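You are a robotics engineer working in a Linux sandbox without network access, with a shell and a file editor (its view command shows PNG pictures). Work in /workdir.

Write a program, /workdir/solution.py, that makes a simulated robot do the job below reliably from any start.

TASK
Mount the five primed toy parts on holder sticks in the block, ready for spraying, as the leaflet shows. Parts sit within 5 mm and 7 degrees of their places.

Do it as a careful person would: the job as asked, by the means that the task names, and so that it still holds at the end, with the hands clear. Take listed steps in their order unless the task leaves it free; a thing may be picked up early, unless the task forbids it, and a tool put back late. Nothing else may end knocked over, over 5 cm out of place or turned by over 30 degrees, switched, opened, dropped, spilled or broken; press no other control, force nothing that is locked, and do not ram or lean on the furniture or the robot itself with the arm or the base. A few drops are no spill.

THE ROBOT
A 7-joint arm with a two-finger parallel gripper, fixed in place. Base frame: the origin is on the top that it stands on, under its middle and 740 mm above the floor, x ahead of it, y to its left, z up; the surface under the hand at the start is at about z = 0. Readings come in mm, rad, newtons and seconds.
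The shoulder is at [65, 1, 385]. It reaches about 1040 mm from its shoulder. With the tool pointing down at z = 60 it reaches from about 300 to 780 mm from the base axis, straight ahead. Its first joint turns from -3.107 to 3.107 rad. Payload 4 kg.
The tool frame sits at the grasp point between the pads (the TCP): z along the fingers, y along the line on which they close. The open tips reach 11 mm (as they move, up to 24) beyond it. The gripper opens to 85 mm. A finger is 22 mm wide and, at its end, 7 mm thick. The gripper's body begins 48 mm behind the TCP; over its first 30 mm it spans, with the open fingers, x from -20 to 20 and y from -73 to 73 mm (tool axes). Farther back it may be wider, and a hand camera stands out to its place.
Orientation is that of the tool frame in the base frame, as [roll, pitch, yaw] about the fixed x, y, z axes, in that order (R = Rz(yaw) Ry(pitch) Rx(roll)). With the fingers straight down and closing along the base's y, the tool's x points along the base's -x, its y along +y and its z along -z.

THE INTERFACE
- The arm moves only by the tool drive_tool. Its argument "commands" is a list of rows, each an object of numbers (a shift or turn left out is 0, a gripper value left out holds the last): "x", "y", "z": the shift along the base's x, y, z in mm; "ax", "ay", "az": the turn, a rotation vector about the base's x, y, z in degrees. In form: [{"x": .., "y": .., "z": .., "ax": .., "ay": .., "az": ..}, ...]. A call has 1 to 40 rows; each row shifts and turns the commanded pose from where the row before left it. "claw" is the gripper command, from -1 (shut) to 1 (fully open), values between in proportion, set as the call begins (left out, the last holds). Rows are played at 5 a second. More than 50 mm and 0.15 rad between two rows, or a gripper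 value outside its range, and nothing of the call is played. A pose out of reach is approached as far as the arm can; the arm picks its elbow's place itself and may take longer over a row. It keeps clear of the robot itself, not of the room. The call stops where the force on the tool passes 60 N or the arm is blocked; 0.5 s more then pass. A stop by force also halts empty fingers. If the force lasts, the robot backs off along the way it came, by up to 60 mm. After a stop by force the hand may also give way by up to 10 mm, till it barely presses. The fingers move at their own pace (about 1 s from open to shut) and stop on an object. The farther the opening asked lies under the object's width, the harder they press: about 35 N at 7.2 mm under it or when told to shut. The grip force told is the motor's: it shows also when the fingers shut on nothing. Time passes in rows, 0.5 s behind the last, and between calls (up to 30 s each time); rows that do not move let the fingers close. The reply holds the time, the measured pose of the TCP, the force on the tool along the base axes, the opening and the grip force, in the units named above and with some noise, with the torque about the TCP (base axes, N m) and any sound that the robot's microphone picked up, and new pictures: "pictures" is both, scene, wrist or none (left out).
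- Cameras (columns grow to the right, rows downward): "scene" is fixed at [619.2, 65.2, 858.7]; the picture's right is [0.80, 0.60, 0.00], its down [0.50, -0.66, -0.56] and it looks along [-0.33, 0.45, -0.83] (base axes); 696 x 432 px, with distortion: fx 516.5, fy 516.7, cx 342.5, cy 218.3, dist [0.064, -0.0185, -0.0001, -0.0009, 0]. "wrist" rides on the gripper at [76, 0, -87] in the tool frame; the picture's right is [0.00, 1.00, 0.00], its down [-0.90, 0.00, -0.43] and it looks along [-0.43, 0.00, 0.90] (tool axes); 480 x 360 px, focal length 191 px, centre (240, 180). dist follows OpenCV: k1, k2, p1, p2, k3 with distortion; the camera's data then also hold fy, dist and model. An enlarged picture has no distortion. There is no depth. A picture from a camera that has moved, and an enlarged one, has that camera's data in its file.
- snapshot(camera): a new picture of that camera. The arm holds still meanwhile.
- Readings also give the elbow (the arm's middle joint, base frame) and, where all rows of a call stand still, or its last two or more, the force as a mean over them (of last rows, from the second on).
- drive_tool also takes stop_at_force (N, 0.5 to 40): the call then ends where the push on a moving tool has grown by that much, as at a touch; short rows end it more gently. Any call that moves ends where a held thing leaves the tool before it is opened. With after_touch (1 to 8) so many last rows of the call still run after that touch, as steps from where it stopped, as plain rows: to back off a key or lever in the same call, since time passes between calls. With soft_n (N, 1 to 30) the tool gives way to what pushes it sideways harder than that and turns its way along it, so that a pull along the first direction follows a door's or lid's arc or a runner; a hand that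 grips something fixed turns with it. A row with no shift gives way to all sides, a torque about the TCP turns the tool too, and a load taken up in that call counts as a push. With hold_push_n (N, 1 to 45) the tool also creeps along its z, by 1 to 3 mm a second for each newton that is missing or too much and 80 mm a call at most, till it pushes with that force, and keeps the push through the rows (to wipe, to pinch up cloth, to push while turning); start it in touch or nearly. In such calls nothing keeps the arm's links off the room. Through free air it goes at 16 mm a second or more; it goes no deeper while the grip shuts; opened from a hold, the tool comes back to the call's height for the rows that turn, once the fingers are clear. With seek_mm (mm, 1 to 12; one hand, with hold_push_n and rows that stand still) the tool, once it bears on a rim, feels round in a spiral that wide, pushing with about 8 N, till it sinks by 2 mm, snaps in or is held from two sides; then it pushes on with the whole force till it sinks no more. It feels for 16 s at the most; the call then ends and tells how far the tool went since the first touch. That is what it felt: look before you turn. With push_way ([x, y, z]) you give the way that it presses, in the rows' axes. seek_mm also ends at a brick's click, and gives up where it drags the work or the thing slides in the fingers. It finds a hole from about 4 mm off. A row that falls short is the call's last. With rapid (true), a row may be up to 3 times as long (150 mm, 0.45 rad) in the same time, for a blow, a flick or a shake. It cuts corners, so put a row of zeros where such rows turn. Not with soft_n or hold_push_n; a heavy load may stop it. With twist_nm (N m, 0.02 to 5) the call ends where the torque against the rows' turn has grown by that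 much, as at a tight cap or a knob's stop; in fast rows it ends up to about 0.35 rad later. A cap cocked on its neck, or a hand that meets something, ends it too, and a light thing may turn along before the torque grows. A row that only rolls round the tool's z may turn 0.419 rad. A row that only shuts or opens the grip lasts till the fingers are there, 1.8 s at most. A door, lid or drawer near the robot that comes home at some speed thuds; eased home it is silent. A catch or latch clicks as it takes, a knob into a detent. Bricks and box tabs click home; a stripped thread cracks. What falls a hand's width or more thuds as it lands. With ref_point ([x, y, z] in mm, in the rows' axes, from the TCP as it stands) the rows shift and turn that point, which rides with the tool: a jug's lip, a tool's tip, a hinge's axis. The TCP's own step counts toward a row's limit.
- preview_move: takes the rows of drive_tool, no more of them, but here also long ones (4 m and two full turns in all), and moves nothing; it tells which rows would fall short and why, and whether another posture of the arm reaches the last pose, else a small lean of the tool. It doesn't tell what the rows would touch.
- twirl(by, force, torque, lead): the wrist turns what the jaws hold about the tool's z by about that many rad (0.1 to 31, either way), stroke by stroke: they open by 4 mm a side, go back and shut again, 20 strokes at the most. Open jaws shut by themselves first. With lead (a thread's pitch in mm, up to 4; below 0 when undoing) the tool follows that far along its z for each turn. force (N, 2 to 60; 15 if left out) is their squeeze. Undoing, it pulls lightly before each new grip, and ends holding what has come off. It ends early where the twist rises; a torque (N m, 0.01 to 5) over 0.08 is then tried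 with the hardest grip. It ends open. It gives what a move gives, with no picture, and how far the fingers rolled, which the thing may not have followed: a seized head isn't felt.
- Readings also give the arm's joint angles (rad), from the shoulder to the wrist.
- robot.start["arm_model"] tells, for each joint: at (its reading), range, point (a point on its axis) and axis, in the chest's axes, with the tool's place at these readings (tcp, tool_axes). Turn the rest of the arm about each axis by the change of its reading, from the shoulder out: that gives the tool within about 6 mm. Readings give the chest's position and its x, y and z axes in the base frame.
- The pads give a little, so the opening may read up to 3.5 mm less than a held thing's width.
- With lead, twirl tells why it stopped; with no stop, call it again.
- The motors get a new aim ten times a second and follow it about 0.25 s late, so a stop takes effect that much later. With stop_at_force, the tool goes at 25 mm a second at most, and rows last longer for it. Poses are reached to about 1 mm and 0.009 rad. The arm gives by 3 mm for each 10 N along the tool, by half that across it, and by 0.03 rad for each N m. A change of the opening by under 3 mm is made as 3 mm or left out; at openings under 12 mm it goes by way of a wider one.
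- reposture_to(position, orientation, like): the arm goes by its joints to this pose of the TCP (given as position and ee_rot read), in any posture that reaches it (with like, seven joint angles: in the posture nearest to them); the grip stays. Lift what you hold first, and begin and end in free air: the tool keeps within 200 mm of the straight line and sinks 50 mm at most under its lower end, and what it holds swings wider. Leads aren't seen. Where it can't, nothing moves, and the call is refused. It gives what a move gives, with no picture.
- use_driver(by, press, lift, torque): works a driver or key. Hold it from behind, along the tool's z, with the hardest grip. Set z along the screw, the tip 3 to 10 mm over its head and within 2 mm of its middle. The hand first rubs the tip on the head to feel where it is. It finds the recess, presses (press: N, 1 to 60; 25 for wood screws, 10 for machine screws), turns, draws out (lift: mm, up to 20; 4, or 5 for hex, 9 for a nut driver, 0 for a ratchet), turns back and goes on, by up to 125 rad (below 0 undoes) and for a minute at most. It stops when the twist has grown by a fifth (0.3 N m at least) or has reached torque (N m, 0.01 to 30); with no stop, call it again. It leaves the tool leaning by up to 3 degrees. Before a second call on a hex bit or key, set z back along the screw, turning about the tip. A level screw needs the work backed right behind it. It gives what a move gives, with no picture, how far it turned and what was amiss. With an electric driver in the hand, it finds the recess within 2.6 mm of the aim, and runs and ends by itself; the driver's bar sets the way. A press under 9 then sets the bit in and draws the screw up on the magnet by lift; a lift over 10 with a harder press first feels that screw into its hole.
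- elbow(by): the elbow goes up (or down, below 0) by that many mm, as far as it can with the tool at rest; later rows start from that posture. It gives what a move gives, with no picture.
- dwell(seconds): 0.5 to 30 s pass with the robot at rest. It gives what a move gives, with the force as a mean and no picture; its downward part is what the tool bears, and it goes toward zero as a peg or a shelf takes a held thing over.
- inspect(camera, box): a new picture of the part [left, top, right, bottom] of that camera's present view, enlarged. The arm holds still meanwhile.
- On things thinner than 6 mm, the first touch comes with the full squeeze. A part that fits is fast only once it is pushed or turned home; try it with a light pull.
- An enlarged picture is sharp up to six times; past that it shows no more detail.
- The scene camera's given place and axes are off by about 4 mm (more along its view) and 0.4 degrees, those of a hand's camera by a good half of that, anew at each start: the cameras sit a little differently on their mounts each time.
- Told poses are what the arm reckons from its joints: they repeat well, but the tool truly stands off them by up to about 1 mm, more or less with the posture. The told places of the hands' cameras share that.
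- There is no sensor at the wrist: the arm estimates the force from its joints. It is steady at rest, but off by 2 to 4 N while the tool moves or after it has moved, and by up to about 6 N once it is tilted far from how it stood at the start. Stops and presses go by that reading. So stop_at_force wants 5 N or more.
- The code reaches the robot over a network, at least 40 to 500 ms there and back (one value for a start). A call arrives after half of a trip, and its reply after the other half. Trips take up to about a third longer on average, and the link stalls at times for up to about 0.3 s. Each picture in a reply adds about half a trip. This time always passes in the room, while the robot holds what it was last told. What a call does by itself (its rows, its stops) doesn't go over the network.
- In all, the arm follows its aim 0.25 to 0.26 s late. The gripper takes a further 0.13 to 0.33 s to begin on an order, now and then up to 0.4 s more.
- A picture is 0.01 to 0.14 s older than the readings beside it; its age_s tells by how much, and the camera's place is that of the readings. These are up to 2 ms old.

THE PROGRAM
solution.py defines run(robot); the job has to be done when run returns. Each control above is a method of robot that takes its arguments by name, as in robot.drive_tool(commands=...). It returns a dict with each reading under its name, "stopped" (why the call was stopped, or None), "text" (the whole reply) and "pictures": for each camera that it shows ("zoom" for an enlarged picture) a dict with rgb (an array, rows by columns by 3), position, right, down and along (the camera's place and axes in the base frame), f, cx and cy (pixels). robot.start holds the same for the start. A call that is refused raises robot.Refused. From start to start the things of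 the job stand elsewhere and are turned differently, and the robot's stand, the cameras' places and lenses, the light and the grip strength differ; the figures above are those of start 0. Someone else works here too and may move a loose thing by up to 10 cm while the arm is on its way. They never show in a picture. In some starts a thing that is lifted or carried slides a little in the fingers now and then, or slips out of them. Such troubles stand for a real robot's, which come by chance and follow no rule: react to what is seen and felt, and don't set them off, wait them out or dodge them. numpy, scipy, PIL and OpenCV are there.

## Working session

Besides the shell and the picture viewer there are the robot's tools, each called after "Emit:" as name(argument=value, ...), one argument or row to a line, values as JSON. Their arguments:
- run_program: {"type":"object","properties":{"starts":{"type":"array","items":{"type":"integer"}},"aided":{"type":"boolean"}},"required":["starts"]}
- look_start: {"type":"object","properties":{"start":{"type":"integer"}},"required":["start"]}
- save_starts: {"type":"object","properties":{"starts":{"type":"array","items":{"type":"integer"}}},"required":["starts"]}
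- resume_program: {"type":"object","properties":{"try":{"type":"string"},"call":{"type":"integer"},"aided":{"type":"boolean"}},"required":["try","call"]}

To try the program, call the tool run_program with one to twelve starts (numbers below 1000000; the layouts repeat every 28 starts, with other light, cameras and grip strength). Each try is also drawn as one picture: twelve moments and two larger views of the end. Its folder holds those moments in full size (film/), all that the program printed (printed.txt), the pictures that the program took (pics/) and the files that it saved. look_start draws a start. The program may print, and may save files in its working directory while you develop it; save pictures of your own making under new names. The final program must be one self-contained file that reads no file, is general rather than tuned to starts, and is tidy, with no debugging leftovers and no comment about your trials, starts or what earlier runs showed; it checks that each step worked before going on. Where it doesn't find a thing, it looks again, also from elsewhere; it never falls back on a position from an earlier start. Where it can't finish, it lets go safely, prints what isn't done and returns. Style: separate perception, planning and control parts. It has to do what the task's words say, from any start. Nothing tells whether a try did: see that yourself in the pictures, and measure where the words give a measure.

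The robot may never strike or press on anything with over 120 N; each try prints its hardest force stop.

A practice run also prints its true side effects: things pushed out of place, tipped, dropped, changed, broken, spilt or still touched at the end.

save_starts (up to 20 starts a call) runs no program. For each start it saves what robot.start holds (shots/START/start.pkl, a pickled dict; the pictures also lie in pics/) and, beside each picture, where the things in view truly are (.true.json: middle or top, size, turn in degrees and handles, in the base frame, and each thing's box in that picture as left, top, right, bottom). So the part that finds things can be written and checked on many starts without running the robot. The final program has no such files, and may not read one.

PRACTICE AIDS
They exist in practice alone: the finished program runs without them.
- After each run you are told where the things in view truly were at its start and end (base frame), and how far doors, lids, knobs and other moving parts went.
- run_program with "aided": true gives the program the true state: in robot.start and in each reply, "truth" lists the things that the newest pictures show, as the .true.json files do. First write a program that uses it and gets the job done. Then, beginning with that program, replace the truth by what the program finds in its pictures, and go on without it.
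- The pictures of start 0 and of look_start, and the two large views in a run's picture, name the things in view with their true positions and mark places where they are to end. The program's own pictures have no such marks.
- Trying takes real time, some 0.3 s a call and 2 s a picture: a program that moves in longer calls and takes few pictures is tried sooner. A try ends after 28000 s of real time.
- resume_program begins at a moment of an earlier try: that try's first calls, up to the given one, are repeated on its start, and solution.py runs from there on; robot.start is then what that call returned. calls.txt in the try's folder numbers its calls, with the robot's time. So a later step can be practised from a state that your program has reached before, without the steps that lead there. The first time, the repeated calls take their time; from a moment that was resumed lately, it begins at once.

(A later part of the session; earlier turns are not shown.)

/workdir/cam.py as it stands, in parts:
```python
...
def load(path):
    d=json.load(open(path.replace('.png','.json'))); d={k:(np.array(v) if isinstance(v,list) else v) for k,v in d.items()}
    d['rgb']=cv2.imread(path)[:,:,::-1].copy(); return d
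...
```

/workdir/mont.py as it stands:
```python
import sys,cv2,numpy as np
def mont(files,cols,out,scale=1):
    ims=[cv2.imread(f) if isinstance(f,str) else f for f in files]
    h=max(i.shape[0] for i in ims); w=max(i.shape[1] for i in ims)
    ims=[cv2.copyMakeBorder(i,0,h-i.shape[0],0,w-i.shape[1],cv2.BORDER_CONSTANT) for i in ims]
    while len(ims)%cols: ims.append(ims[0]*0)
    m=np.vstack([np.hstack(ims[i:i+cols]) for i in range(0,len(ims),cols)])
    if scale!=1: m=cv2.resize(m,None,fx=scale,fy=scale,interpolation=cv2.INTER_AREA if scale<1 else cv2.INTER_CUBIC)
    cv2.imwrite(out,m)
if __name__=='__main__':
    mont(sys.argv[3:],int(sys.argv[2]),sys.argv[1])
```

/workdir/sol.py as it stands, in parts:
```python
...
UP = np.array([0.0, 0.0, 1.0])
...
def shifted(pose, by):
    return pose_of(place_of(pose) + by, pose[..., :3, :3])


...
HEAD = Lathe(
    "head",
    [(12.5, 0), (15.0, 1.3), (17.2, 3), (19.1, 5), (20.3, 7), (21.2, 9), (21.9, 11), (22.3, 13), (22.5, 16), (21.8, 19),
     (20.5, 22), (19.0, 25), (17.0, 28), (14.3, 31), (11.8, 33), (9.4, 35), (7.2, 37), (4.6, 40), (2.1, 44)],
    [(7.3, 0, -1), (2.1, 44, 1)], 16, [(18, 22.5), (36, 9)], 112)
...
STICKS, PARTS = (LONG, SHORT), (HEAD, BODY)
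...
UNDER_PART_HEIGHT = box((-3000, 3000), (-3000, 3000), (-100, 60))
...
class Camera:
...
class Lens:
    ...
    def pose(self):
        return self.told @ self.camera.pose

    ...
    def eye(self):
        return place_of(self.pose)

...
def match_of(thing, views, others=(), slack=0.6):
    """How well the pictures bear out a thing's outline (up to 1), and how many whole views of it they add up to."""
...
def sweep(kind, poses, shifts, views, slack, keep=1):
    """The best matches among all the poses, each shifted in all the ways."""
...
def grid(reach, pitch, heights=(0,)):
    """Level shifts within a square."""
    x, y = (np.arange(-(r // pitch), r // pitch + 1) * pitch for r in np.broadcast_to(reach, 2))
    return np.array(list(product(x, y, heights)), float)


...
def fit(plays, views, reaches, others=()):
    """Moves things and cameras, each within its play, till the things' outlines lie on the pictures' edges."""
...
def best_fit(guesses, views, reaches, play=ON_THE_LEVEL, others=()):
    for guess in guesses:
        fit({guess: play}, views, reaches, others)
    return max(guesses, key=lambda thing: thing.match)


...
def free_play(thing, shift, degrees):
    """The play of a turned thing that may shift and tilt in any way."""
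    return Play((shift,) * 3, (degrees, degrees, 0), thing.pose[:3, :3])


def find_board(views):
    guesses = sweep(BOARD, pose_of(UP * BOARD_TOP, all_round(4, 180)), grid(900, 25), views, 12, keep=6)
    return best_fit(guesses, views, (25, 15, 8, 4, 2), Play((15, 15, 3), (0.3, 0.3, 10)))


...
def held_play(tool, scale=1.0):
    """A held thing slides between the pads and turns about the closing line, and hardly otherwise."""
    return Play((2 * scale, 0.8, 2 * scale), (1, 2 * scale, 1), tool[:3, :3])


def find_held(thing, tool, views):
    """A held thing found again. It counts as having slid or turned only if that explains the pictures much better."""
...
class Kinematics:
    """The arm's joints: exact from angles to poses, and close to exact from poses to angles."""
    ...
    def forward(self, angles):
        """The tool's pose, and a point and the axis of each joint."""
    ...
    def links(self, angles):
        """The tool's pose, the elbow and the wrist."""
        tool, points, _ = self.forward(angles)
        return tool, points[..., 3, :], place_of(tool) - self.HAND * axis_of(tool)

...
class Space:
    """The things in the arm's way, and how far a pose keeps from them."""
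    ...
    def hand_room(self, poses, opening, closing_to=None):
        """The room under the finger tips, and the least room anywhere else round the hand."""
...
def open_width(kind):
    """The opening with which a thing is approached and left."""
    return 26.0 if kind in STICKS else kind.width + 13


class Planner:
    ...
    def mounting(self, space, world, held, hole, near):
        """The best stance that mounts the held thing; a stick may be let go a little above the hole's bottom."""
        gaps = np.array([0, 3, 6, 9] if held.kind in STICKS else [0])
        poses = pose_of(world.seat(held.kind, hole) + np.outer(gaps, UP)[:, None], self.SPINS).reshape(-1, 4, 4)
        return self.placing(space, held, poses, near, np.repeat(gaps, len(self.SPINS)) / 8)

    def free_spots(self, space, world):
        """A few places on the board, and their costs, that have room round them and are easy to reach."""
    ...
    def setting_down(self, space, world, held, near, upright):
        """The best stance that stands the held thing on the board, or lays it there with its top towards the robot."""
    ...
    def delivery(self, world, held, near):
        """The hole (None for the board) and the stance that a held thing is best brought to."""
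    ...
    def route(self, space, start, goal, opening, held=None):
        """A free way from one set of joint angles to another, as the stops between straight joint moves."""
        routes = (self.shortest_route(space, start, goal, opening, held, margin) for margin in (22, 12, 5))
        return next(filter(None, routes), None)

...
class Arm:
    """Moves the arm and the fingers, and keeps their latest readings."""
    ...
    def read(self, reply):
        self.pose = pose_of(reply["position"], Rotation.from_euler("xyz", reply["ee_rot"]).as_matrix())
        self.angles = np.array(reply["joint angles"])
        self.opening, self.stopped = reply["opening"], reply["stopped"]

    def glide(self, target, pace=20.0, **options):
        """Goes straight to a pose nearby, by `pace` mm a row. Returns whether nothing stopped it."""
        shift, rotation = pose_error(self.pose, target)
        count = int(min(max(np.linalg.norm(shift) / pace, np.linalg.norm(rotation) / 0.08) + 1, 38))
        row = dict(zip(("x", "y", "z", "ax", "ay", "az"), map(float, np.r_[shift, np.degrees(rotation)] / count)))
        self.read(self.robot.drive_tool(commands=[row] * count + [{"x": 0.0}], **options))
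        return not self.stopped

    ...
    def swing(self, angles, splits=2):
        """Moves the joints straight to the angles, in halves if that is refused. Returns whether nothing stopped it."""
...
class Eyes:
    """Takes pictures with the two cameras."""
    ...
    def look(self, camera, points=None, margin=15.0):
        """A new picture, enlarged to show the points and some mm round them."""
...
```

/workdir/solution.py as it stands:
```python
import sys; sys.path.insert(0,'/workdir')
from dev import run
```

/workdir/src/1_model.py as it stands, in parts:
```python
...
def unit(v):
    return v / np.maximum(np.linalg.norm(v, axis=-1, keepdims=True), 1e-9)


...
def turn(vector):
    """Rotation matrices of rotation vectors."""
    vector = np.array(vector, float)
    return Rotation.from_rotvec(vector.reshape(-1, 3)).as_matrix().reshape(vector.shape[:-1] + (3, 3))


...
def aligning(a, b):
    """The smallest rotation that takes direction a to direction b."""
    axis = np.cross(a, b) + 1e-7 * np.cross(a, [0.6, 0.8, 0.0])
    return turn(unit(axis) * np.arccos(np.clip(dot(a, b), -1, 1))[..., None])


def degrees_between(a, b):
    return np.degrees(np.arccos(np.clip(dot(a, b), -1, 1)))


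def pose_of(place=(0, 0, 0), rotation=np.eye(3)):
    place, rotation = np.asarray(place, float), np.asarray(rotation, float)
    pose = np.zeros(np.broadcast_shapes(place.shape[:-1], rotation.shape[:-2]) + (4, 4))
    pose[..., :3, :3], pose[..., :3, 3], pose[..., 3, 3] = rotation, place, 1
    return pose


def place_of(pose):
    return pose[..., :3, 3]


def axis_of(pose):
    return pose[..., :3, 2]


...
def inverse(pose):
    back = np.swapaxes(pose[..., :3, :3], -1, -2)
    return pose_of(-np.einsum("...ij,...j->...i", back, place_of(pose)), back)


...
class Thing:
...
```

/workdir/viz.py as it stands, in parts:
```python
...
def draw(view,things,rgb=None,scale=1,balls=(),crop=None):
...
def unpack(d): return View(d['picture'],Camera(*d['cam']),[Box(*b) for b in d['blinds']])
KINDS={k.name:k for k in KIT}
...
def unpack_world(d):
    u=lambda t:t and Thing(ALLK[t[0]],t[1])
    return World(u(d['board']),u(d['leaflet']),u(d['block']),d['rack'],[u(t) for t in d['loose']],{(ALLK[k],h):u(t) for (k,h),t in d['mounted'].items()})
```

View /workdir/my/a.png

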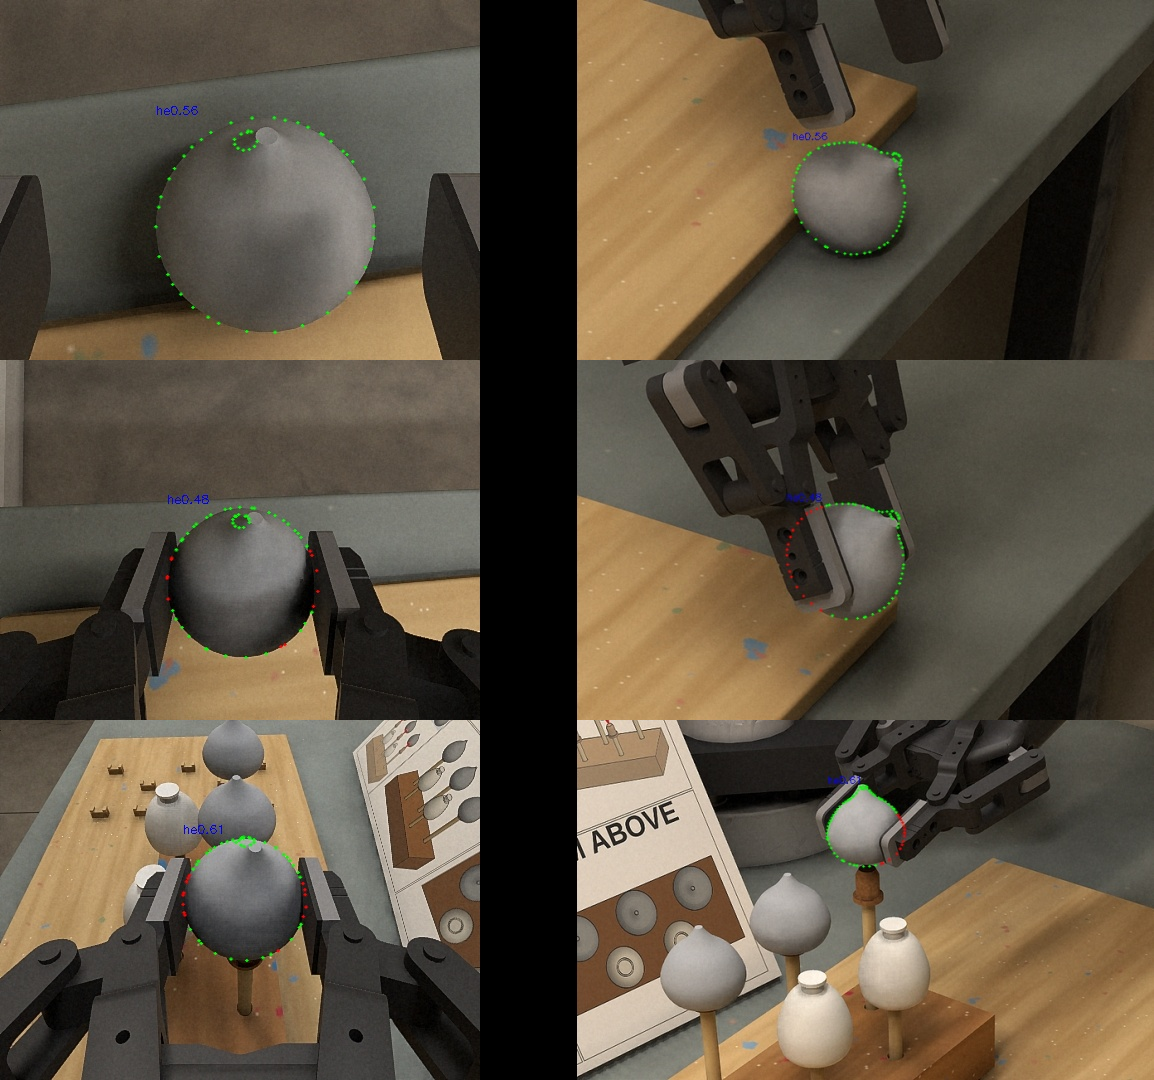

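View /workdir/my/b.png

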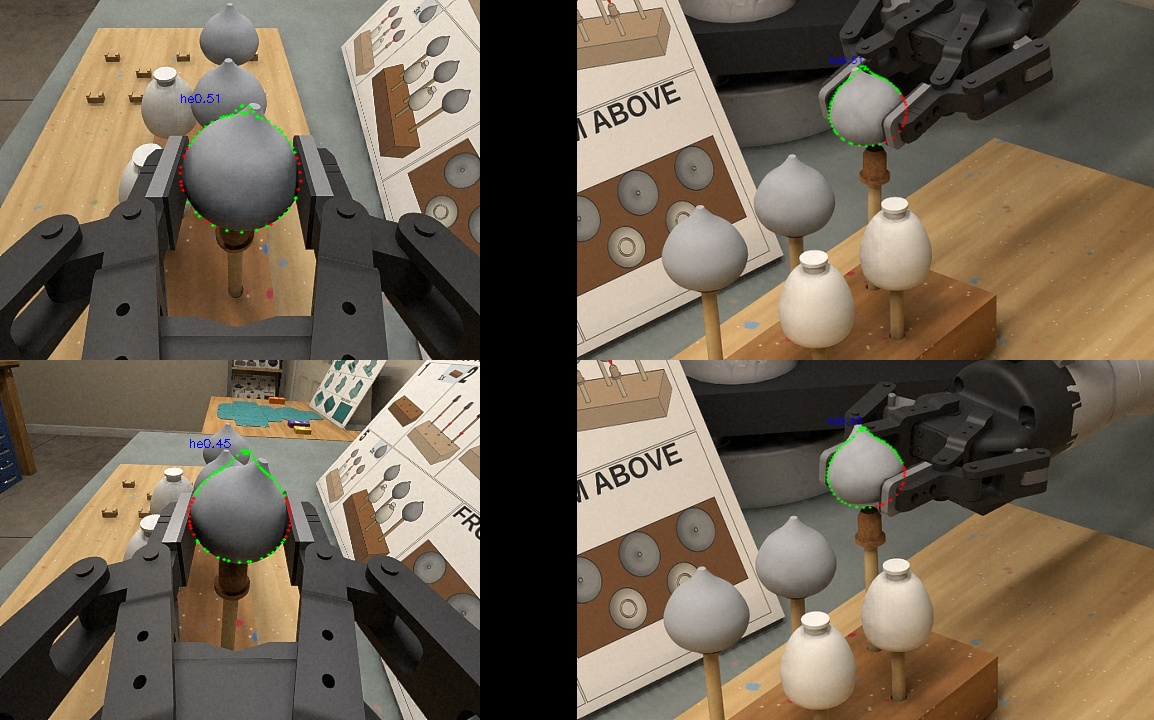

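```bash
cd /workdir; cat > t6.py <<'EOF'
from viz import *
import glob,sys
d='runs/022_start40/'
w=unpack_world(pickle.load(open(d+'o102_stock.pkl','rb'))['world'])
f=pickle.load(open(d+'o096_find_held.pkl','rb'))
s=pickle.load(open('shots/12/start.pkl','rb')); K=Kinematics(s); P=Planner(K,s['pictures']['scene']['position'])
views=[unpack(v) for v in f['views']]
t0=Thing(HEAD,f['pose']); t=find_held(t0,f['tool'],views)
near=np.array([ 0.55,0.77,-0.02,2.32,-0.81,0.37,-0.14])
for th in (t0,t):
    held=Thing(HEAD,inverse(f['tool'])@th.pose); print(held.pose, held.middle)
    sp=Space(w)
    print(list(P.free_spots(sp,w)))
    for up in (True,False): print(up,P.setting_down(sp,w,held,near,up))
    print(P.mounting(sp,w,held,2,near))
    print(sp.hand_room(f['tool'],open_width(HEAD),HEAD.width))
EOF
OMP_NUM_THREADS=1 python3 t6.py
```

```text
[[ 0.84 -0.27 -0.46  7.48]
 [ 0.2   0.96 -0.19  2.75]
 [ 0.5   0.07  0.86 -3.77]
 [ 0.    0.    0.    1.  ]] [ 0.05 -0.36 10.05]
[(array([588.86, -71.8 ,  32.  ]), np.float64(0.1871753877778838)), (array([470.42,  65.21,  32.  ]), np.float64(0.2266088510732709)), (array([ 535.56, -158.74,   32.  ]), np.float64(0.27919430235162807)), (array([ 481.19, -217.42,   32.  ]), np.float64(0.32044899202175053))]
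True None
False Stance(cost=np.float64(4.540728039068835), pose=array([[  0.72,   0.33,  -0.61, 482.23],
       [  0.44,  -0.9 ,   0.03,  64.53],
       [ -0.54,  -0.29,  -0.79,  47.69],
       [  0.  ,   0.  ,   0.  ,   1.  ]]), hover=array([[  0.72,   0.33,  -0.61, 482.23],
       [  0.44,  -0.9 ,   0.03,  64.53],
       [ -0.54,  -0.29,  -0.79, 102.69],
       [  0.  ,   0.  ,   0.  ,   1.  ]]), angles=array([ 0.09,  1.14, -0.  ,  1.17, -0.09,  1.48,  0.39]))
None
(np.float64(68.31620595458305), np.float64(62.040788059187996))
[[ 0.85 -0.27 -0.46  8.35]
 [ 0.2   0.96 -0.19  2.34]
 [ 0.49  0.07  0.87 -5.67]
 [ 0.    0.    0.    1.  ]] [ 1.05 -0.73  8.24]
[(array([588.86, -71.8 ,  32.  ]), np.float64(0.1871753877778838)), (array([470.42,  65.21,  32.  ]), np.float64(0.2266088510732709)), (array([ 535.56, -158.74,   32.  ]), np.float64(0.27919430235162807)), (array([ 481.19, -217.42,   32.  ]), np.float64(0.32044899202175053))]
True None
False None
None
(np.float64(68.31620595458305), np.float64(62.040788059187996))
```

```bash
cd /workdir; grep -c REFUSED runs/02*/log.txt; sed -n 498,548p runs/022_start34/calls.txt | cut -c1-330
```

```text
runs/020_start16/log.txt:0
runs/021_start15/log.txt:1
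runs/021_start27/log.txt:4
runs/021_start3/log.txt:4
runs/021_start8/log.txt:1
runs/022_start34/log.txt:10
runs/022_start36/log.txt:3
runs/022_start40/log.txt:9
runs/022_start43/log.txt:3
498 691.2 s inspect
499 691.5 s inspect
500 691.8 s inspect
501 692.1 s inspect
502 696.5 s reposture_to
503 701.5 s reposture_to
504 703.9 s reposture_to
505 705.6 s reposture_to
506 708.2 s reposture_to
507 714.0 s reposture_to
508 716.2 s reposture_to
509 716.4 s inspect
510 716.6 s inspect
511 716.9 s inspect
512 717.2 s inspect
513 717.5 s inspect
514 717.7 s inspect
515 718.1 s inspect
516 718.3 s inspect
517 723.0 s reposture_to
518 725.8 s reposture_to
519 728.6 s reposture_to
520 730.9 s reposture_to
521 732.5 s reposture_to
522 735.1 s reposture_to
523 740.2 s reposture_to
524 742.6 s reposture_to
525 742.7 s inspect
526 743.0 s inspect
527 743.2 s inspect
528 743.5 s inspect
529 743.8 s inspect
530 744.0 s inspect
531 744.4 s inspect
532 744.6 s inspect
533 749.3 s reposture_to
534 754.6 s reposture_to
535 756.8 s reposture_to
536 758.4 s reposture_to
```

```bash
cd /workdir; ls runs/022_start34/*.pkl | tail -12; cat > t6.py <<'EOF'
from viz import *
import glob,sys
d='runs/022_start34/'
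w=unpack_world(pickle.load(open(d+'o148_stock.pkl','rb'))['world'])
f=pickle.load(open(d+'o141_find_held.pkl','rb'))
s=pickle.load(open('shots/6/start.pkl','rb')); K=Kinematics(s); P=Planner(K,s['pictures']['scene']['position'])
held=Thing(HEAD,inverse(f['tool'])@f['pose'])
near=np.array([-0.09,0.15,0.01,1.87,-0.21,0.99,1.01])
hole,st=P.delivery(w,held,near); print(hole,st.cost,st.angles)
r=P.route(Space(w,ground=UNDER_PART_HEIGHT),near,st.angles,41,held)
q=near
for a in r:
    for x in np.linspace(q,a,5)[1:]:
        t,e,wr=K.links(x); print(x,place_of(t).round(),axis_of(t).round(2),wr.round())
    print(); q=a
print(K.low,K.high)
EOF
OMP_NUM_THREADS=1 python3 t6.py; grep -B3 -A3 REFUSED runs/022_start40/log.txt | grep -v "follow\|find_\|joint\|book" | cut -c1-150 | head -60
```

```text
runs/022_start34/o125_find_held.pkl
runs/022_start34/o127_find_held.pkl
runs/022_start34/o129_find_held.pkl
runs/022_start34/o131_find_held.pkl
runs/022_start34/o133_find_held.pkl
runs/022_start34/o135_find_held.pkl
runs/022_start34/o137_find_held.pkl
runs/022_start34/o139_find_held.pkl
runs/022_start34/o141_find_held.pkl
runs/022_start34/o148_stock.pkl
runs/022_start34/o154_stock.pkl
runs/022_start34/o160_stock.pkl
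2 4.771545858497366 [ 1.17  1.38  0.    2.05 -2.   -1.56 -0.14]
[-0.04  0.2   0.01  1.88 -0.28  0.88  0.96] [481.  49. 348.] [ 0.2   0.21 -0.96] [419. -15. 644.]
[ 0.01  0.25  0.01  1.89 -0.36  0.78  0.91] [507.  80. 334.] [ 0.25  0.25 -0.94] [431.   4. 624.]
[ 0.07  0.3   0.01  1.89 -0.43  0.67  0.87] [529. 110. 319.] [ 0.29  0.28 -0.92] [440.  24. 602.]
[ 0.12  0.36  0.01  1.9  -0.51  0.57  0.82] [549. 137. 303.] [ 0.33  0.3  -0.9 ] [448.  46. 581.]

[ 0.29  0.38  0.02  1.97 -0.73  0.25  0.67] [579. 198. 302.] [ 0.5   0.3  -0.81] [425. 105. 554.]
[ 0.47  0.41  0.04  2.04 -0.96 -0.07  0.53] [589. 223. 299.] [ 0.63  0.21 -0.74] [393. 157. 529.]
[ 0.64  0.44  0.06  2.12 -1.18 -0.39  0.38] [578. 216. 296.] [ 0.73  0.05 -0.68] [351. 200. 506.]
[ 0.82  0.46  0.07  2.19 -1.41 -0.71  0.24] [546. 180. 300.] [ 0.78 -0.17 -0.6 ] [303. 233. 485.]

[ 0.91  0.69  0.05  2.15 -1.55 -0.92  0.14] [523. 156. 239.] [ 0.74 -0.39 -0.55] [294. 276. 408.]
[ 0.99  0.92  0.04  2.12 -1.7  -1.13  0.05] [487. 125. 200.] [ 0.71 -0.58 -0.41] [268. 303. 326.]
[ 1.08  1.15  0.02  2.08 -1.85 -1.34 -0.05] [443.  93. 186.] [ 0.69 -0.7  -0.18] [231. 311. 243.]
[ 1.17  1.38  0.    2.05 -2.   -1.56 -0.14] [395.  73. 195.] [ 0.68 -0.73  0.11] [186. 298. 162.]

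[-3.05 -2.2  -3.05  0.03 -3.05 -2.04 -3.05] [3.05 2.2  3.05 2.53 3.05 2.04 3.05]
  207 fetch long stick
  216    #70 drive_tool t147 [418.1, -26.8, 117.1] open 25.6 F [0.3, -1.8, 0.1]  
  218    #72 REFUSED reposture_to it found no way there; nothing moved
  226   travel cost 3.2 tilt 17 [-0.38  1.32  0.42  0.6   2.54 -1.51 -0.09]
  235    #86 drive_tool t173 [654.8, -241.0, 41.8] open 8.1 F [0.5, -0.7, 0.3]  
  240 mount 1 
  244    #92 REFUSED reposture_to it found no way there; nothing moved
  248    #94 REFUSED reposture_to it found no way there; nothing moved
  256   travel cost 2.1 tilt 76 [0.66 1.19 0.   1.85 0.86 1.39 0.08]
--
  296    #126 drive_tool t220 [715.5, -162.2, 40.7] open 7.5 F [0.4, -1.4, 0.2]  
  301 mount 2 
  305    #132 REFUSED reposture_to it found no way there; nothing moved
  309    #134 REFUSED reposture_to it found no way there; nothing moved
  317   travel cost 2.6 tilt 83 [ 0.74  1.31  0.    1.74 -2.5  -1.53  0.05]
--
  364    #170 drive_tool t280 [599.9, -251.5, 42.5] open 7.5 F [-0.5, -1.1, -0.6]  
  369 mount 0 
  374    #176 REFUSED reposture_to it found no way there; nothing moved
  383   travel cost 2.5 tilt 68 [ 0.75  1.15  0.01  2.04 -1.95 -1.16 -0.05]
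--
  427    #211 drive_tool t333 [663.7, -180.4, 41.6] open 7.5 F [-0.1, -1.3, 0.1]  
  432 mount 1 
  438    #217 REFUSED reposture_to it found no way there; nothing moved
  446   travel cost 3.2 tilt 74 [ 0.96  1.23  0.01  2.03 -2.15 -1.23 -0.1 ]
--
  567    #320 drive_tool t440 [491.7, 96.1, 39.6] open 44.5 F [-0.1, -0.8, -0.6]  
  572 mount 0 
  573    #325 REFUSED reposture_to it found no way there; nothing moved
  576    #327 REFUSED reposture_to it found no way there; nothing moved
  584   travel cost 0.5 tilt 10 [-0.37  0.45  0.02  2.01 -0.3   0.67  1.58]
```

```bash
cd /workdir; cat > exp2.py <<'EOF'
import sys; sys.path.insert(0,'/workdir')
from sol import *
import pickle
def run(robot):
    arm=Arm(robot); K=arm.kinematics; rng=np.random.default_rng(1)
    arm.glide(shifted(arm.pose,UP*120),pace=40)
    b=find_board([Eyes(robot,arm).look(Camera('scene'))])
    rec=[]
    centre=b.middle*[1,1,0]
    while len(rec)<130:
        q=arm.angles
        d=rng.uniform(-1,1,7)*[.5,.4,.1,.4,1,1.5,1]*rng.choice([.4,.7,1])
        g=q+d; g[2]*=.5
        if (g<K.low+.1).any() or (g>K.high-.1).any(): continue
        st=np.linspace(q,g,30); t,e,w=K.links(st); at=place_of(t)
        ch=at[-1]-at[0]; al=np.clip((at-at[0])@ch/(ch@ch+1e-6),0,1); stray=np.linalg.norm(at-at[0]-np.outer(al,ch),axis=1).max(); sink=at[[0,-1],2].min()-at[:,2].min()
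        if at[:,2].min()<330 or w[:,2].min()<380 or stray>150 or sink>35 or at[-1,2]>520 or np.linalg.norm(at[-1,:2]-centre[:2])>260 or np.linalg.norm(at[:,:2],axis=1).min()<330 or np.linalg.norm(w[:,:2],axis=1).min()<280 or axis_of(t)[-1,2]>0.1: continue
        try: arm.swing(g,0); ok=True
        except robot.Refused as ex: ok=False
        rec.append((q,g,ok,arm.angles,stray,sink))
        if arm.stopped: print('stopped',arm.stopped); break
    pickle.dump(rec,open('rec.pkl','wb')); print(sum(r[2] for r in rec),len(rec))
EOF
cp exp2.py solution.py
```

```text
(no output)
```

Emit:
run_program(
  starts=[6],
)

```text
start 6: the program ran to its end; ended at 284 s after 132 calls; force stops 0; side effects: none; picture: runs/023_start6/film.png
truly, at the start (base frame, mm): stick block middle [468.0, 31.0, 32.0], turned 136.0 degrees; long holder stick middle [710.0, -20.0, 25.0], turned -134.0 degrees; long holder stick middle [644.0, -90.0, 25.0], turned -134.0 degrees; long holder stick middle [577.0, -159.0, 25.0], turned -134.0 degrees; short holder stick middle [663.0, -42.0, 25.0], turned -134.0 degrees; short holder stick middle [597.0, -111.0, 25.0], turned -134.0 degrees; primed toy head middle [433.0, 336.0, 25.0], turned 57.0 degrees; primed toy head middle [292.0, 228.0, 34.0], turned 99.0 degrees; primed toy head middle [536.0, 125.0, 34.0], turned -164.0 degrees; primed toy body middle [610.0, 74.0, 37.0], turned -118.0 degrees; primed toy body middle [369.0, 199.0, 37.0], turned 87.0 degrees; work board middle [489.0, 53.0, 12.0], turned 136.0 degrees; spraying stand leaflet middle [329.0, -211.0, 133.0], turned 127.0 degrees
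truly, at the end (base frame, mm): stick block middle [468.0, 31.0, 32.0], turned 136.0 degrees; long holder stick middle [710.0, -20.0, 25.0], turned -134.0 degrees; long holder stick middle [644.0, -90.0, 25.0], turned -134.0 degrees; long holder stick middle [577.0, -159.0, 25.0], turned -134.0 degrees; short holder stick middle [663.0, -42.0, 25.0], turned -134.0 degrees; short holder stick middle [597.0, -111.0, 25.0], turned -134.0 degrees; primed toy head middle [433.0, 336.0, 25.0], turned 57.0 degrees; primed toy head middle [292.0, 228.0, 34.0], turned 99.0 degrees; primed toy head middle [536.0, 125.0, 34.0], turned -164.0 degrees; primed toy body middle [610.0, 74.0, 37.0], turned -118.0 degrees; primed toy body middle [369.0, 199.0, 37.0], turned 87.0 degrees
130 130
```

```bash
cd /workdir; sed -n 84,100p runs/022_start40/calls.txt; python3 - <<'EOF'
s=open('/workdir/exp2.py').read()
s=s.replace("    arm=Arm(robot); K","    s0=pickle.load(open('/workdir/shots/12/start.pkl','rb')); r=robot.dwell(seconds=0.5); robot.start.update({k:s0[k] for k in ('arm_model','chest position','pictures')}); robot.start.update({k:r[k] for k in ('position','ee_rot','joint angles','opening','stopped')})\n    arm=Arm(robot); K")
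s=s.replace("UP*120","UP*300").replace("    b=find_board([Eyes(robot,arm).look(Camera('scene'))])\n","").replace("centre=b.middle*[1,1,0]","centre=np.array([500,0,0])").replace("<130","<100")
s=s.replace("d=rng.uniform(-1,1,7)*[.5,.4,.1,.4,1,1.5,1]","d=rng.uniform(-1,1,7)*[.5,.4,.1,.4,1.3,1.5,1.3]").replace("<330 or w","<300 or w").replace("<380","<330").replace(">260",">330")
open('/workdir/solution.py','w').write(s)
EOF
```

```text
84 171.8 s drive_tool
85 173.2 s drive_tool
86 174.6 s drive_tool
87 175.9 s drive_tool
88 176.0 s inspect
89 176.1 s inspect
90 179.5 s reposture_to
91 182.4 s reposture_to
92 184.3 s reposture_to
93 186.1 s reposture_to
94 188.3 s reposture_to
95 190.4 s reposture_to
96 190.5 s snapshot
97 190.6 s inspect
98 190.8 s snapshot
99 190.9 s inspect
100 192.5 s drive_tool
```

Emit:
resume_program(
  try="022_start40",
  call=90,
)

```text
start 40: the program ran to its end; ended at 341 s after 78 calls; force stops 0; side effects: batch stick1 on the floor; picture: runs/024_start40/film.png
truly, at the start (base frame, mm): stick block middle [394.0, -41.0, 32.0], turned 149.0 degrees; long holder stick middle [712.0, -160.0, 25.0], turned -133.0 degrees; long holder stick middle [647.0, -230.0, 25.0], turned -133.0 degrees; long holder stick middle [582.0, -300.0, 25.0], turned -133.0 degrees; short holder stick middle [666.0, -182.0, 25.0], turned -133.0 degrees; short holder stick middle [601.0, -252.0, 25.0], turned -133.0 degrees; primed toy head middle [493.0, 94.0, 34.0], turned 83.0 degrees; primed toy head middle [219.0, 207.0, 16.0], turned 87.0 degrees; primed toy head middle [568.0, 17.0, 34.0], turned -177.0 degrees; primed toy body middle [272.0, 70.0, 37.0], turned -3.0 degrees; primed toy body middle [372.0, 203.0, 37.0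], turned -14.0 degrees; work board middle [490.0, -90.0, 12.0], turned 137.0 degrees
truly, at the end (base frame, mm): stick block middle [394.0, -41.0, 32.0], turned 149.0 degrees; long holder stick middle [712.0, -160.0, 25.0], turned -133.0 degrees; long holder stick middle [492.0, 243.0, -718.0], turned 24.0 degrees; long holder stick middle [443.0, -96.0, 87.0], turned 125.0 degrees; short holder stick middle [666.0, -182.0, 25.0], turned -133.0 degrees; short holder stick middle [601.0, -252.0, 25.0], turned -133.0 degrees; primed toy head middle [493.0, 94.0, 34.0], turned 83.0 degrees; primed toy head middle [219.0, 207.0, 16.0], turned 87.0 degrees; primed toy head middle [568.0, 17.0, 34.0], turned -177.0 degrees; primed toy body middle [272.0, 70.0, 37.0], turned -3.0 degrees; primed toy body middle [372.0, 203.0, 37.0], turned -14.0 degrees
stopped the held thing left the tool; the commanded pose is now the measured one
75 76
```

```bash
cd /workdir; cat > t6.py <<'EOF'
from viz import *
rec=pickle.load(open('runs/024_start40/rec.pkl','rb'))
s=pickle.load(open('shots/12/start.pkl','rb')); K=Kinematics(s)
def desc(q,g):
    t,e,w=K.links(np.linspace(q,g,20)); z=axis_of(t); tilt=degrees_between(z,-UP)
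    rot=Rotation.from_matrix(t[-1,:3,:3]@t[0,:3,:3].T).magnitude()
    return f'rot {rot:.2f} tilt {tilt[0]:.0f}..{tilt[-1]:.0f} ({tilt.min():.0f}-{tilt.max():.0f})'
for i,(q,g,ok,a,stray,sink) in enumerate(rec):
    if not ok or i>72 or abs(a-g).max()>.15: print(i,ok,q,g,'err',(a-g),f'{stray:.0f} {sink:.0f}',desc(q,g))
print(np.sort([abs(r[1]-r[0]).max() for r in rec])[-10:])
print(np.sort([Rotation.from_matrix(K.forward(r[0])[0][:3,:3]@K.forward(r[1])[0][:3,:3].T).magnitude() for r in rec])[-10:])
EOF
OMP_NUM_THREADS=1 python3 t6.py; tail -5 runs/024_start40/calls.txt
```

```text
66 False [-0.34  0.92  0.05  0.29  2.8  -1.85 -1.88] [-0.27  0.92  0.04  0.44  2.34 -1.57 -2.33] err [-0.06  0.01  0.01 -0.15  0.46 -0.28  0.46] 9 0 rot 0.65 tilt 17..45 (17-45)
73 True [ 0.21  0.82  0.13  0.77  2.84 -1.33 -1.06] [ 0.26  0.75  0.05  0.77  2.62 -1.74 -1.06] err [-0.01 -0.   -0.03  0.    0.02  0.01 -0.01] 10 0 rot 0.49 tilt 18..29 (17-29)
74 True [ 0.25  0.75  0.02  0.77  2.65 -1.73 -1.07] [ 0.09  0.79  0.02  0.69  2.65 -1.41 -1.4 ] err [-0.  0.  0. -0. -0. -0.  0.] 8 3 rot 0.62 tilt 28..30 (28-30)
75 True [ 0.09  0.8   0.02  0.69  2.65 -1.42 -1.4 ] [ 0.1   0.64 -0.    0.8   2.82 -1.8  -1.14] err [ 0.02  0.01  0.07  0.   -0.07  0.08 -0.02] 4 0 rot 0.48 tilt 30..19 (19-30)
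[0.54 0.56 0.57 0.62 0.83 0.86 0.89 0.92 1.01 1.23]
[0.81 0.85 0.87 0.9  0.93 0.97 1.02 1.03 1.24 1.26]
163 333.5 s reposture_to
164 335.1 s reposture_to
165 337.1 s reposture_to
166 338.9 s reposture_to
167 340.8 s reposture_to
```

```bash
cd /workdir; cat > t7.py <<'EOF'
from viz import *
import glob,sys,time
def retilt(thing,views,reach=32,pitch=4,slack=1.0,others=()):
    pivot=thing.middle+axis_of(thing.pose)
    poses=pose_of(pivot,turn(np.radians(grid(reach,pitch))@thing.pose[:3,:3].T))@shifted(thing.pose,-pivot)
    guesses=sweep(thing.kind,poses,np.zeros((1,3)),views,slack,keep=4)
    for g in guesses: fit({g:free_play(g,2,5)},views,(2,1.5,1,0.7),others)
    return guesses
d='runs/022_start34/'
ims=[]
for n in (120,121,123,125,127,129,131,133,141):
    f=pickle.load(open(d+f'o{n}_find_held.pkl','rb')); views=[unpack(v) for v in f['views']]
    t=find_held(Thing(HEAD,f['pose']),f['tool'],views); t0=time.time()
    g=retilt(t,views); b=max(g,key=lambda x:x.evidence)
    inh=lambda x:axis_of(inverse(f['tool'])@x.pose)
    print(n,f'{t.match:.2f}',inh(t),[f'{x.match:.2f}' for x in g],inh(b),(inverse(f['tool'])@np.r_[b.middle,1])[:3],f'{degrees_between(axis_of(t.pose),axis_of(b.pose)):.0f} {time.time()-t0:.1f}s')
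    ims+=[cv2.resize(draw(v,[b],crop=20,scale=2),(260,260)) for v in views]
mont(ims,6,'my/a.png')
EOF
OMP_NUM_THREADS=1 python3 t7.py
```

```text
120 0.48 [ 0.92 -0.   -0.4 ] ['0.52', '0.52', '0.45', '0.51'] [ 0.95 -0.04 -0.3 ] [ 0.27 -0.1  11.79] 6 1.0s
121 0.60 [ 0.95  0.01 -0.31] ['0.59', '0.75', '0.72', '0.59'] [ 0.93  0.12 -0.35] [-0.47 -0.73 11.29] 7 1.0s
123 0.61 [ 0.96  0.02 -0.29] ['0.73', '0.59', '0.73', '0.55'] [ 0.93  0.12 -0.35] [-0.43 -0.41 11.29] 7 0.9s
125 0.65 [ 0.96  0.04 -0.27] ['0.63', '0.77', '0.60', '0.74'] [ 0.94  0.12 -0.32] [-0.31 -0.4  11.09] 5 0.9s
127 0.51 [ 0.98  0.06 -0.17] ['0.74', '0.52', '0.74', '0.48'] [ 0.98  0.17 -0.07] [ 0.99 -0.24 11.01] 9 0.9s
129 0.42 [ 0.99  0.07 -0.14] ['0.67', '0.71', '0.69', '0.70'] [ 0.94  0.33 -0.07] [ 4.56 -0.07 11.19] 16 0.9s
131 0.47 [1.   0.07 0.05] ['0.70', '0.67', '0.70', '0.70'] [ 0.94  0.33 -0.08] [ 5.07 -0.39 11.22] 17 1.0s
133 0.45 [0.99 0.08 0.09] ['0.67', '0.67', '0.67', '0.66'] [ 0.94  0.33 -0.08] [ 4.85  0.   11.23] 17 0.9s
141 0.48 [0.99 0.13 0.11] ['0.67', '0.66', '0.66', '0.67'] [ 0.94  0.33 -0.07] [ 4.98  0.03 11.44] 16 0.9s
```

View /workdir/my/a.png

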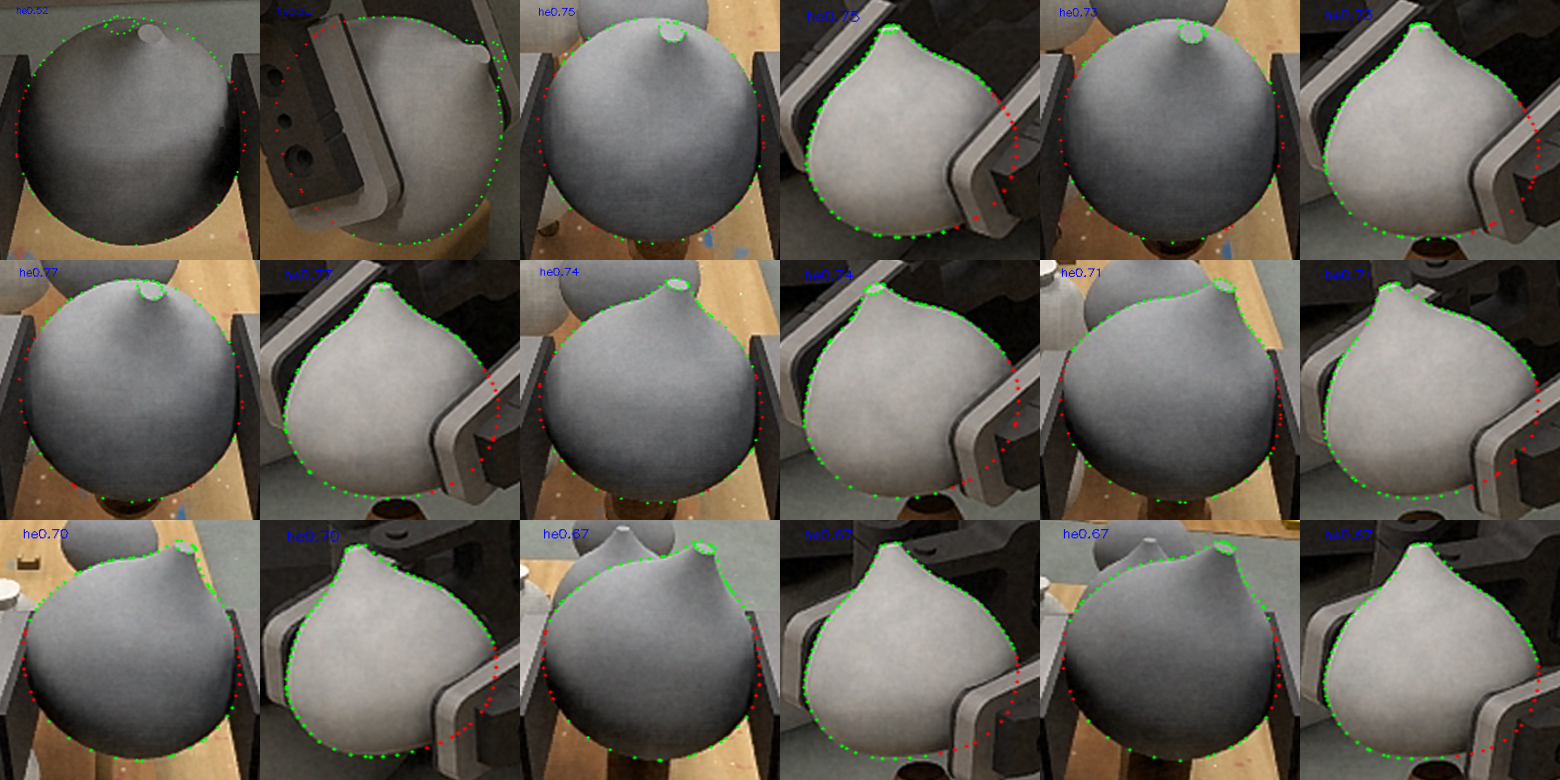

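```bash
cd /workdir; cat > t7.py <<'EOF'
from viz import *
import glob,sys,time
def retilt(thing,views,reach=32,pitch=4,slack=1.0,others=(),keep=5):
    pivot=thing.middle+axis_of(thing.pose)
    poses=pose_of(pivot,turn(np.radians(grid(reach,pitch))@thing.pose[:3,:3].T))@shifted(thing.pose,-pivot)
    guesses=sweep(thing.kind,poses,grid(1,1,(-1,0,1)),views,slack,keep=200)
    guesses=list({axis_of(g.pose).tobytes():g for g in reversed(guesses)}.values()); guesses.sort(key=lambda g:-g.match)
    guesses=guesses[:keep]
    for g in guesses: fit({g:free_play(g,2,5)},views,(2,1.5,1,0.7),others)
    return guesses
d='runs/022_start34/'
ims=[]
for n in (120,):
    f=pickle.load(open(d+f'o{n}_find_held.pkl','rb')); views=[unpack(v) for v in f['views']]
    t=find_held(Thing(HEAD,f['pose']),f['tool'],views); t0=time.time()
    inh=lambda x:axis_of(inverse(f['tool'])@x.pose)
    for slack in (.6,1,1.5):
        g=retilt(t,views,slack=slack); b=max(g,key=lambda x:x.evidence)
        print(n,f'{t.match:.2f}',inh(t),[f'{x.match:.2f}' for x in g],inh(b),(inverse(f['tool'])@np.r_[b.middle,1])[:3],f'{degrees_between(axis_of(t.pose),axis_of(b.pose)):.0f} {time.time()-t0:.1f}s')
    R=aligning(UP,unit(np.array([.93,.12,-.35]))); tr=Thing(HEAD,f['tool']@pose_of(np.array([-.4,-.5,11.3])-R[:,2]*16,R))
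    print(match_of(tr,views)); fit({tr:free_play(tr,2,5)},views,(2,1.5,1,.7)); print(tr.match,inh(tr))
    ims+=[cv2.resize(draw(v,[x],crop=20,scale=2),(400,400)) for x in (b,tr) for v in views]
mont(ims,4,'my/a.png')
EOF
OMP_NUM_THREADS=1 python3 t7.py
```

```text
120 0.48 [ 0.92 -0.   -0.4 ] ['0.54', '0.52', '0.50', '0.49', '0.46'] [ 0.93  0.12 -0.36] [ 0.42 -0.06 11.75] 8 3.1s
120 0.48 [ 0.92 -0.   -0.4 ] ['0.51', '0.46', '0.44', '0.37', '0.46'] [ 0.96 -0.16 -0.21] [ 0.36  0.03 11.78] 15 6.2s
120 0.48 [ 0.92 -0.   -0.4 ] ['0.46', '0.46', '0.37', '0.47', '0.51'] [ 0.96 -0.16 -0.21] [ 0.36  0.03 11.78] 15 9.5s
(np.float64(0.3297570026432897), np.float64(1.4403697996918337))
0.5478488908109068 [ 0.92  0.12 -0.36]
```

View /workdir/my/a.png

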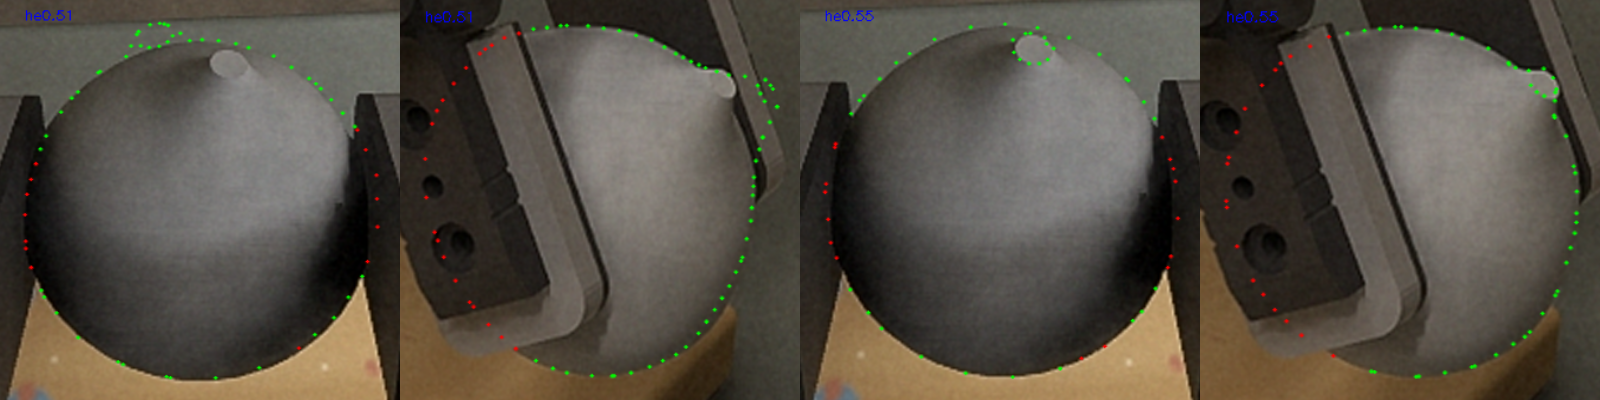

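```bash
cd /workdir; cat > t7.py <<'EOF'
from viz import *
import glob,sys,time
def retilt(thing,views,reach=28,pitch=4,slack=0.6,others=(),keep=5):
    pivot=thing.middle+axis_of(thing.pose)
    poses=pose_of(pivot,turn(np.radians(grid(reach,pitch))@thing.pose[:3,:3].T))@shifted(thing.pose,-pivot)
    guesses=sweep(thing.kind,poses,np.vstack([np.zeros(3),np.eye(3),-np.eye(3)]),views,slack,keep=100)
    guesses=list({axis_of(g.pose).tobytes():g for g in reversed(guesses)}.values()); guesses.sort(key=lambda g:-g.match)
    guesses=guesses[:keep]
    for g in guesses: fit({g:free_play(g,2,5)},views,(2,1.5,1,0.7),others)
    return guesses
out=[]
for p in sorted(glob.glob('runs/02[0-2]*/*_find_held.pkl'))[int(sys.argv[1])::2]:
    f=pickle.load(open(p,'rb')); k=KINDS[f['kind']]
    if k in STICKS: continue
    views=[unpack(v) for v in f['views']]
    t=best_fit([Thing(k,f['pose'])],views,(3,2,1,.7),held_play(f['tool'])); t0=time.time()
    g=retilt(t,views); b=max(g,key=lambda x:x.evidence)
    print(p[5:-14],k.name,f'{degrees_between(axis_of(f["pose"]),-axis_of(f["tool"])):.0f} m{t.match:.2f} s{t.shown:.1f} alt {b.match:.2f} gain {b.evidence-t.evidence:.2f} ang {degrees_between(axis_of(t.pose),axis_of(b.pose)):.1f} {time.time()-t0:.1f}s',flush=True)
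EOF
export OMP_NUM_THREADS=1; python3 t7.py 0 > my/r0.txt & python3 t7.py 1 > my/r1.txt; wait; sort my/r0.txt my/r1.txt | wc -l; sort my/r0.txt my/r1.txt | awk '$11>3 || $9>0.06'
```

```text
138
020_start16/o081 head 10 m0.66 s1.1 alt 0.68 gain 0.02 ang 7.4 1.1s
020_start16/o082 head 10 m0.59 s1.2 alt 0.63 gain 0.03 ang 7.5 1.2s
020_start16/o090 head 10 m0.59 s1.1 alt 0.64 gain 0.04 ang 7.9 1.2s
020_start16/o093 head 10 m0.70 s1.1 alt 0.71 gain 0.01 ang 7.7 1.2s
020_start16/o098 head 10 m0.62 s1.2 alt 0.60 gain -0.05 ang 6.9 1.2s
020_start16/o101 head 10 m0.64 s1.1 alt 0.65 gain -0.03 ang 7.6 1.1s
021_start27/o127 head 10 m0.64 s1.2 alt 0.52 gain -0.15 ang 17.2 1.0s
021_start27/o135 head 10 m0.62 s1.4 alt 0.66 gain 0.02 ang 15.4 1.1s
021_start27/o138 head 10 m0.72 s1.3 alt 0.74 gain -0.01 ang 7.1 1.2s
021_start27/o146 head 92 m0.71 s1.3 alt 0.75 gain 0.10 ang 0.5 1.1s
021_start27/o159 head 9 m0.66 s1.2 alt 0.69 gain 0.10 ang 12.5 1.2s
021_start27/o160 head 6 m0.63 s1.2 alt 0.67 gain 0.04 ang 9.8 1.1s
021_start27/o163 head 7 m0.68 s1.2 alt 0.68 gain 0.01 ang 4.9 1.1s
021_start3/o057 body 19 m0.42 s0.6 alt 0.54 gain 0.05 ang 20.5 1.3s
021_start3/o072 head 20 m0.68 s1.4 alt 0.57 gain -0.18 ang 19.3 1.0s
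021_start3/o073 head 20 m0.61 s1.6 alt 0.55 gain -0.04 ang 23.1 1.1s
021_start3/o080 head 10 m0.64 s1.0 alt 0.64 gain 0.03 ang 19.4 1.0s
021_start3/o081 head 10 m0.61 s1.2 alt 0.62 gain 0.02 ang 7.6 1.1s
021_start3/o084 head 10 m0.67 s1.2 alt 0.61 gain -0.06 ang 18.9 1.1s
022_start34/o103 head 0 m0.55 s1.2 alt 0.63 gain 0.11 ang 6.0 1.1s
022_start34/o105 head 1 m0.61 s1.2 alt 0.66 gain 0.08 ang 7.8 1.3s
022_start34/o114 head 10 m0.62 s1.3 alt 0.66 gain 0.06 ang 8.8 1.2s
022_start34/o116 head 10 m0.69 s1.2 alt 0.64 gain -0.03 ang 9.1 1.1s
022_start34/o120 head 67 m0.48 s1.5 alt 0.54 gain 0.08 ang 7.7 1.2s
022_start34/o121 head 66 m0.50 s1.5 alt 0.74 gain 0.36 ang 7.0 1.2s
022_start34/o123 head 72 m0.61 s1.5 alt 0.76 gain 0.21 ang 6.8 1.3s
022_start34/o125 head 73 m0.65 s1.5 alt 0.79 gain 0.21 ang 5.9 1.3s
022_start34/o127 head 75 m0.42 s1.5 alt 0.74 gain 0.52 ang 12.0 1.2s
022_start34/o129 head 81 m0.42 s1.6 alt 0.71 gain 0.49 ang 16.4 1.2s
022_start34/o131 head 83 m0.39 s1.6 alt 0.71 gain 0.53 ang 14.9 1.2s
022_start34/o133 head 93 m0.41 s1.5 alt 0.67 gain 0.42 ang 16.7 1.2s
022_start34/o135 head 95 m0.44 s1.5 alt 0.69 gain 0.40 ang 17.8 1.2s
022_start34/o137 head 96 m0.46 s1.6 alt 0.66 gain 0.33 ang 17.6 1.1s
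022_start34/o139 head 96 m0.46 s1.5 alt 0.69 gain 0.38 ang 17.7 1.2s
022_start34/o141 head 96 m0.48 s1.5 alt 0.68 gain 0.32 ang 16.7 1.2s
022_start36/o078 head 10 m0.58 s1.1 alt 0.62 gain 0.07 ang 7.9 1.1s
022_start36/o079 head 9 m0.54 s1.2 alt 0.56 gain 0.00 ang 7.5 1.1s
022_start36/o083 head 9 m0.59 s1.1 alt 0.61 gain -0.00 ang 6.9 1.1s
022_start36/o087 head 20 m0.69 s1.0 alt 0.68 gain 0.02 ang 18.5 1.1s
022_start36/o088 head 20 m0.50 s1.5 alt 0.47 gain -0.03 ang 17.4 1.1s
022_start36/o090 head 20 m0.58 s1.6 alt 0.52 gain -0.10 ang 16.7 1.1s
022_start36/o108 head 65 m0.68 s0.8 alt 0.69 gain -0.02 ang 7.8 1.2s
022_start36/o125 head 64 m0.42 s0.8 alt 0.59 gain 0.10 ang 6.2 1.1s
022_start36/o127 head 64 m0.63 s0.9 alt 0.76 gain 0.06 ang 6.3 1.0s
022_start40/o078 head 10 m0.72 s1.2 alt 0.68 gain -0.03 ang 7.7 1.1s
022_start40/o079 head 10 m0.66 s1.4 alt 0.71 gain 0.04 ang 7.7 1.1s
022_start40/o081 head 10 m0.68 s1.4 alt 0.73 gain 0.03 ang 7.2 1.1s
022_start40/o083 head 10 m0.66 s1.4 alt 0.73 gain 0.03 ang 6.8 1.2s
022_start40/o087 head 10 m0.77 s1.2 alt 0.76 gain -0.04 ang 7.3 1.1s
022_start40/o088 head 9 m0.59 s1.2 alt 0.60 gain 0.00 ang 7.0 1.2s
022_start40/o090 head 10 m0.64 s1.2 alt 0.62 gain -0.05 ang 6.6 1.2s
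022_start43/o078 head 10 m0.71 s1.2 alt 0.68 gain -0.05 ang 7.3 1.1s
022_start43/o079 head 9 m0.61 s1.2 alt 0.62 gain 0.01 ang 8.1 1.1s
022_start43/o087 head 10 m0.65 s1.2 alt 0.61 gain -0.06 ang 6.3 1.1s
022_start43/o088 head 10 m0.71 s1.1 alt 0.71 gain 0.02 ang 6.0 1.1s
022_start43/o090 head 10 m0.71 s1.1 alt 0.65 gain -0.06 ang 6.3 1.1s
022_start43/o092 head 10 m0.74 s1.1 alt 0.72 gain -0.05 ang 6.9 1.1s
```

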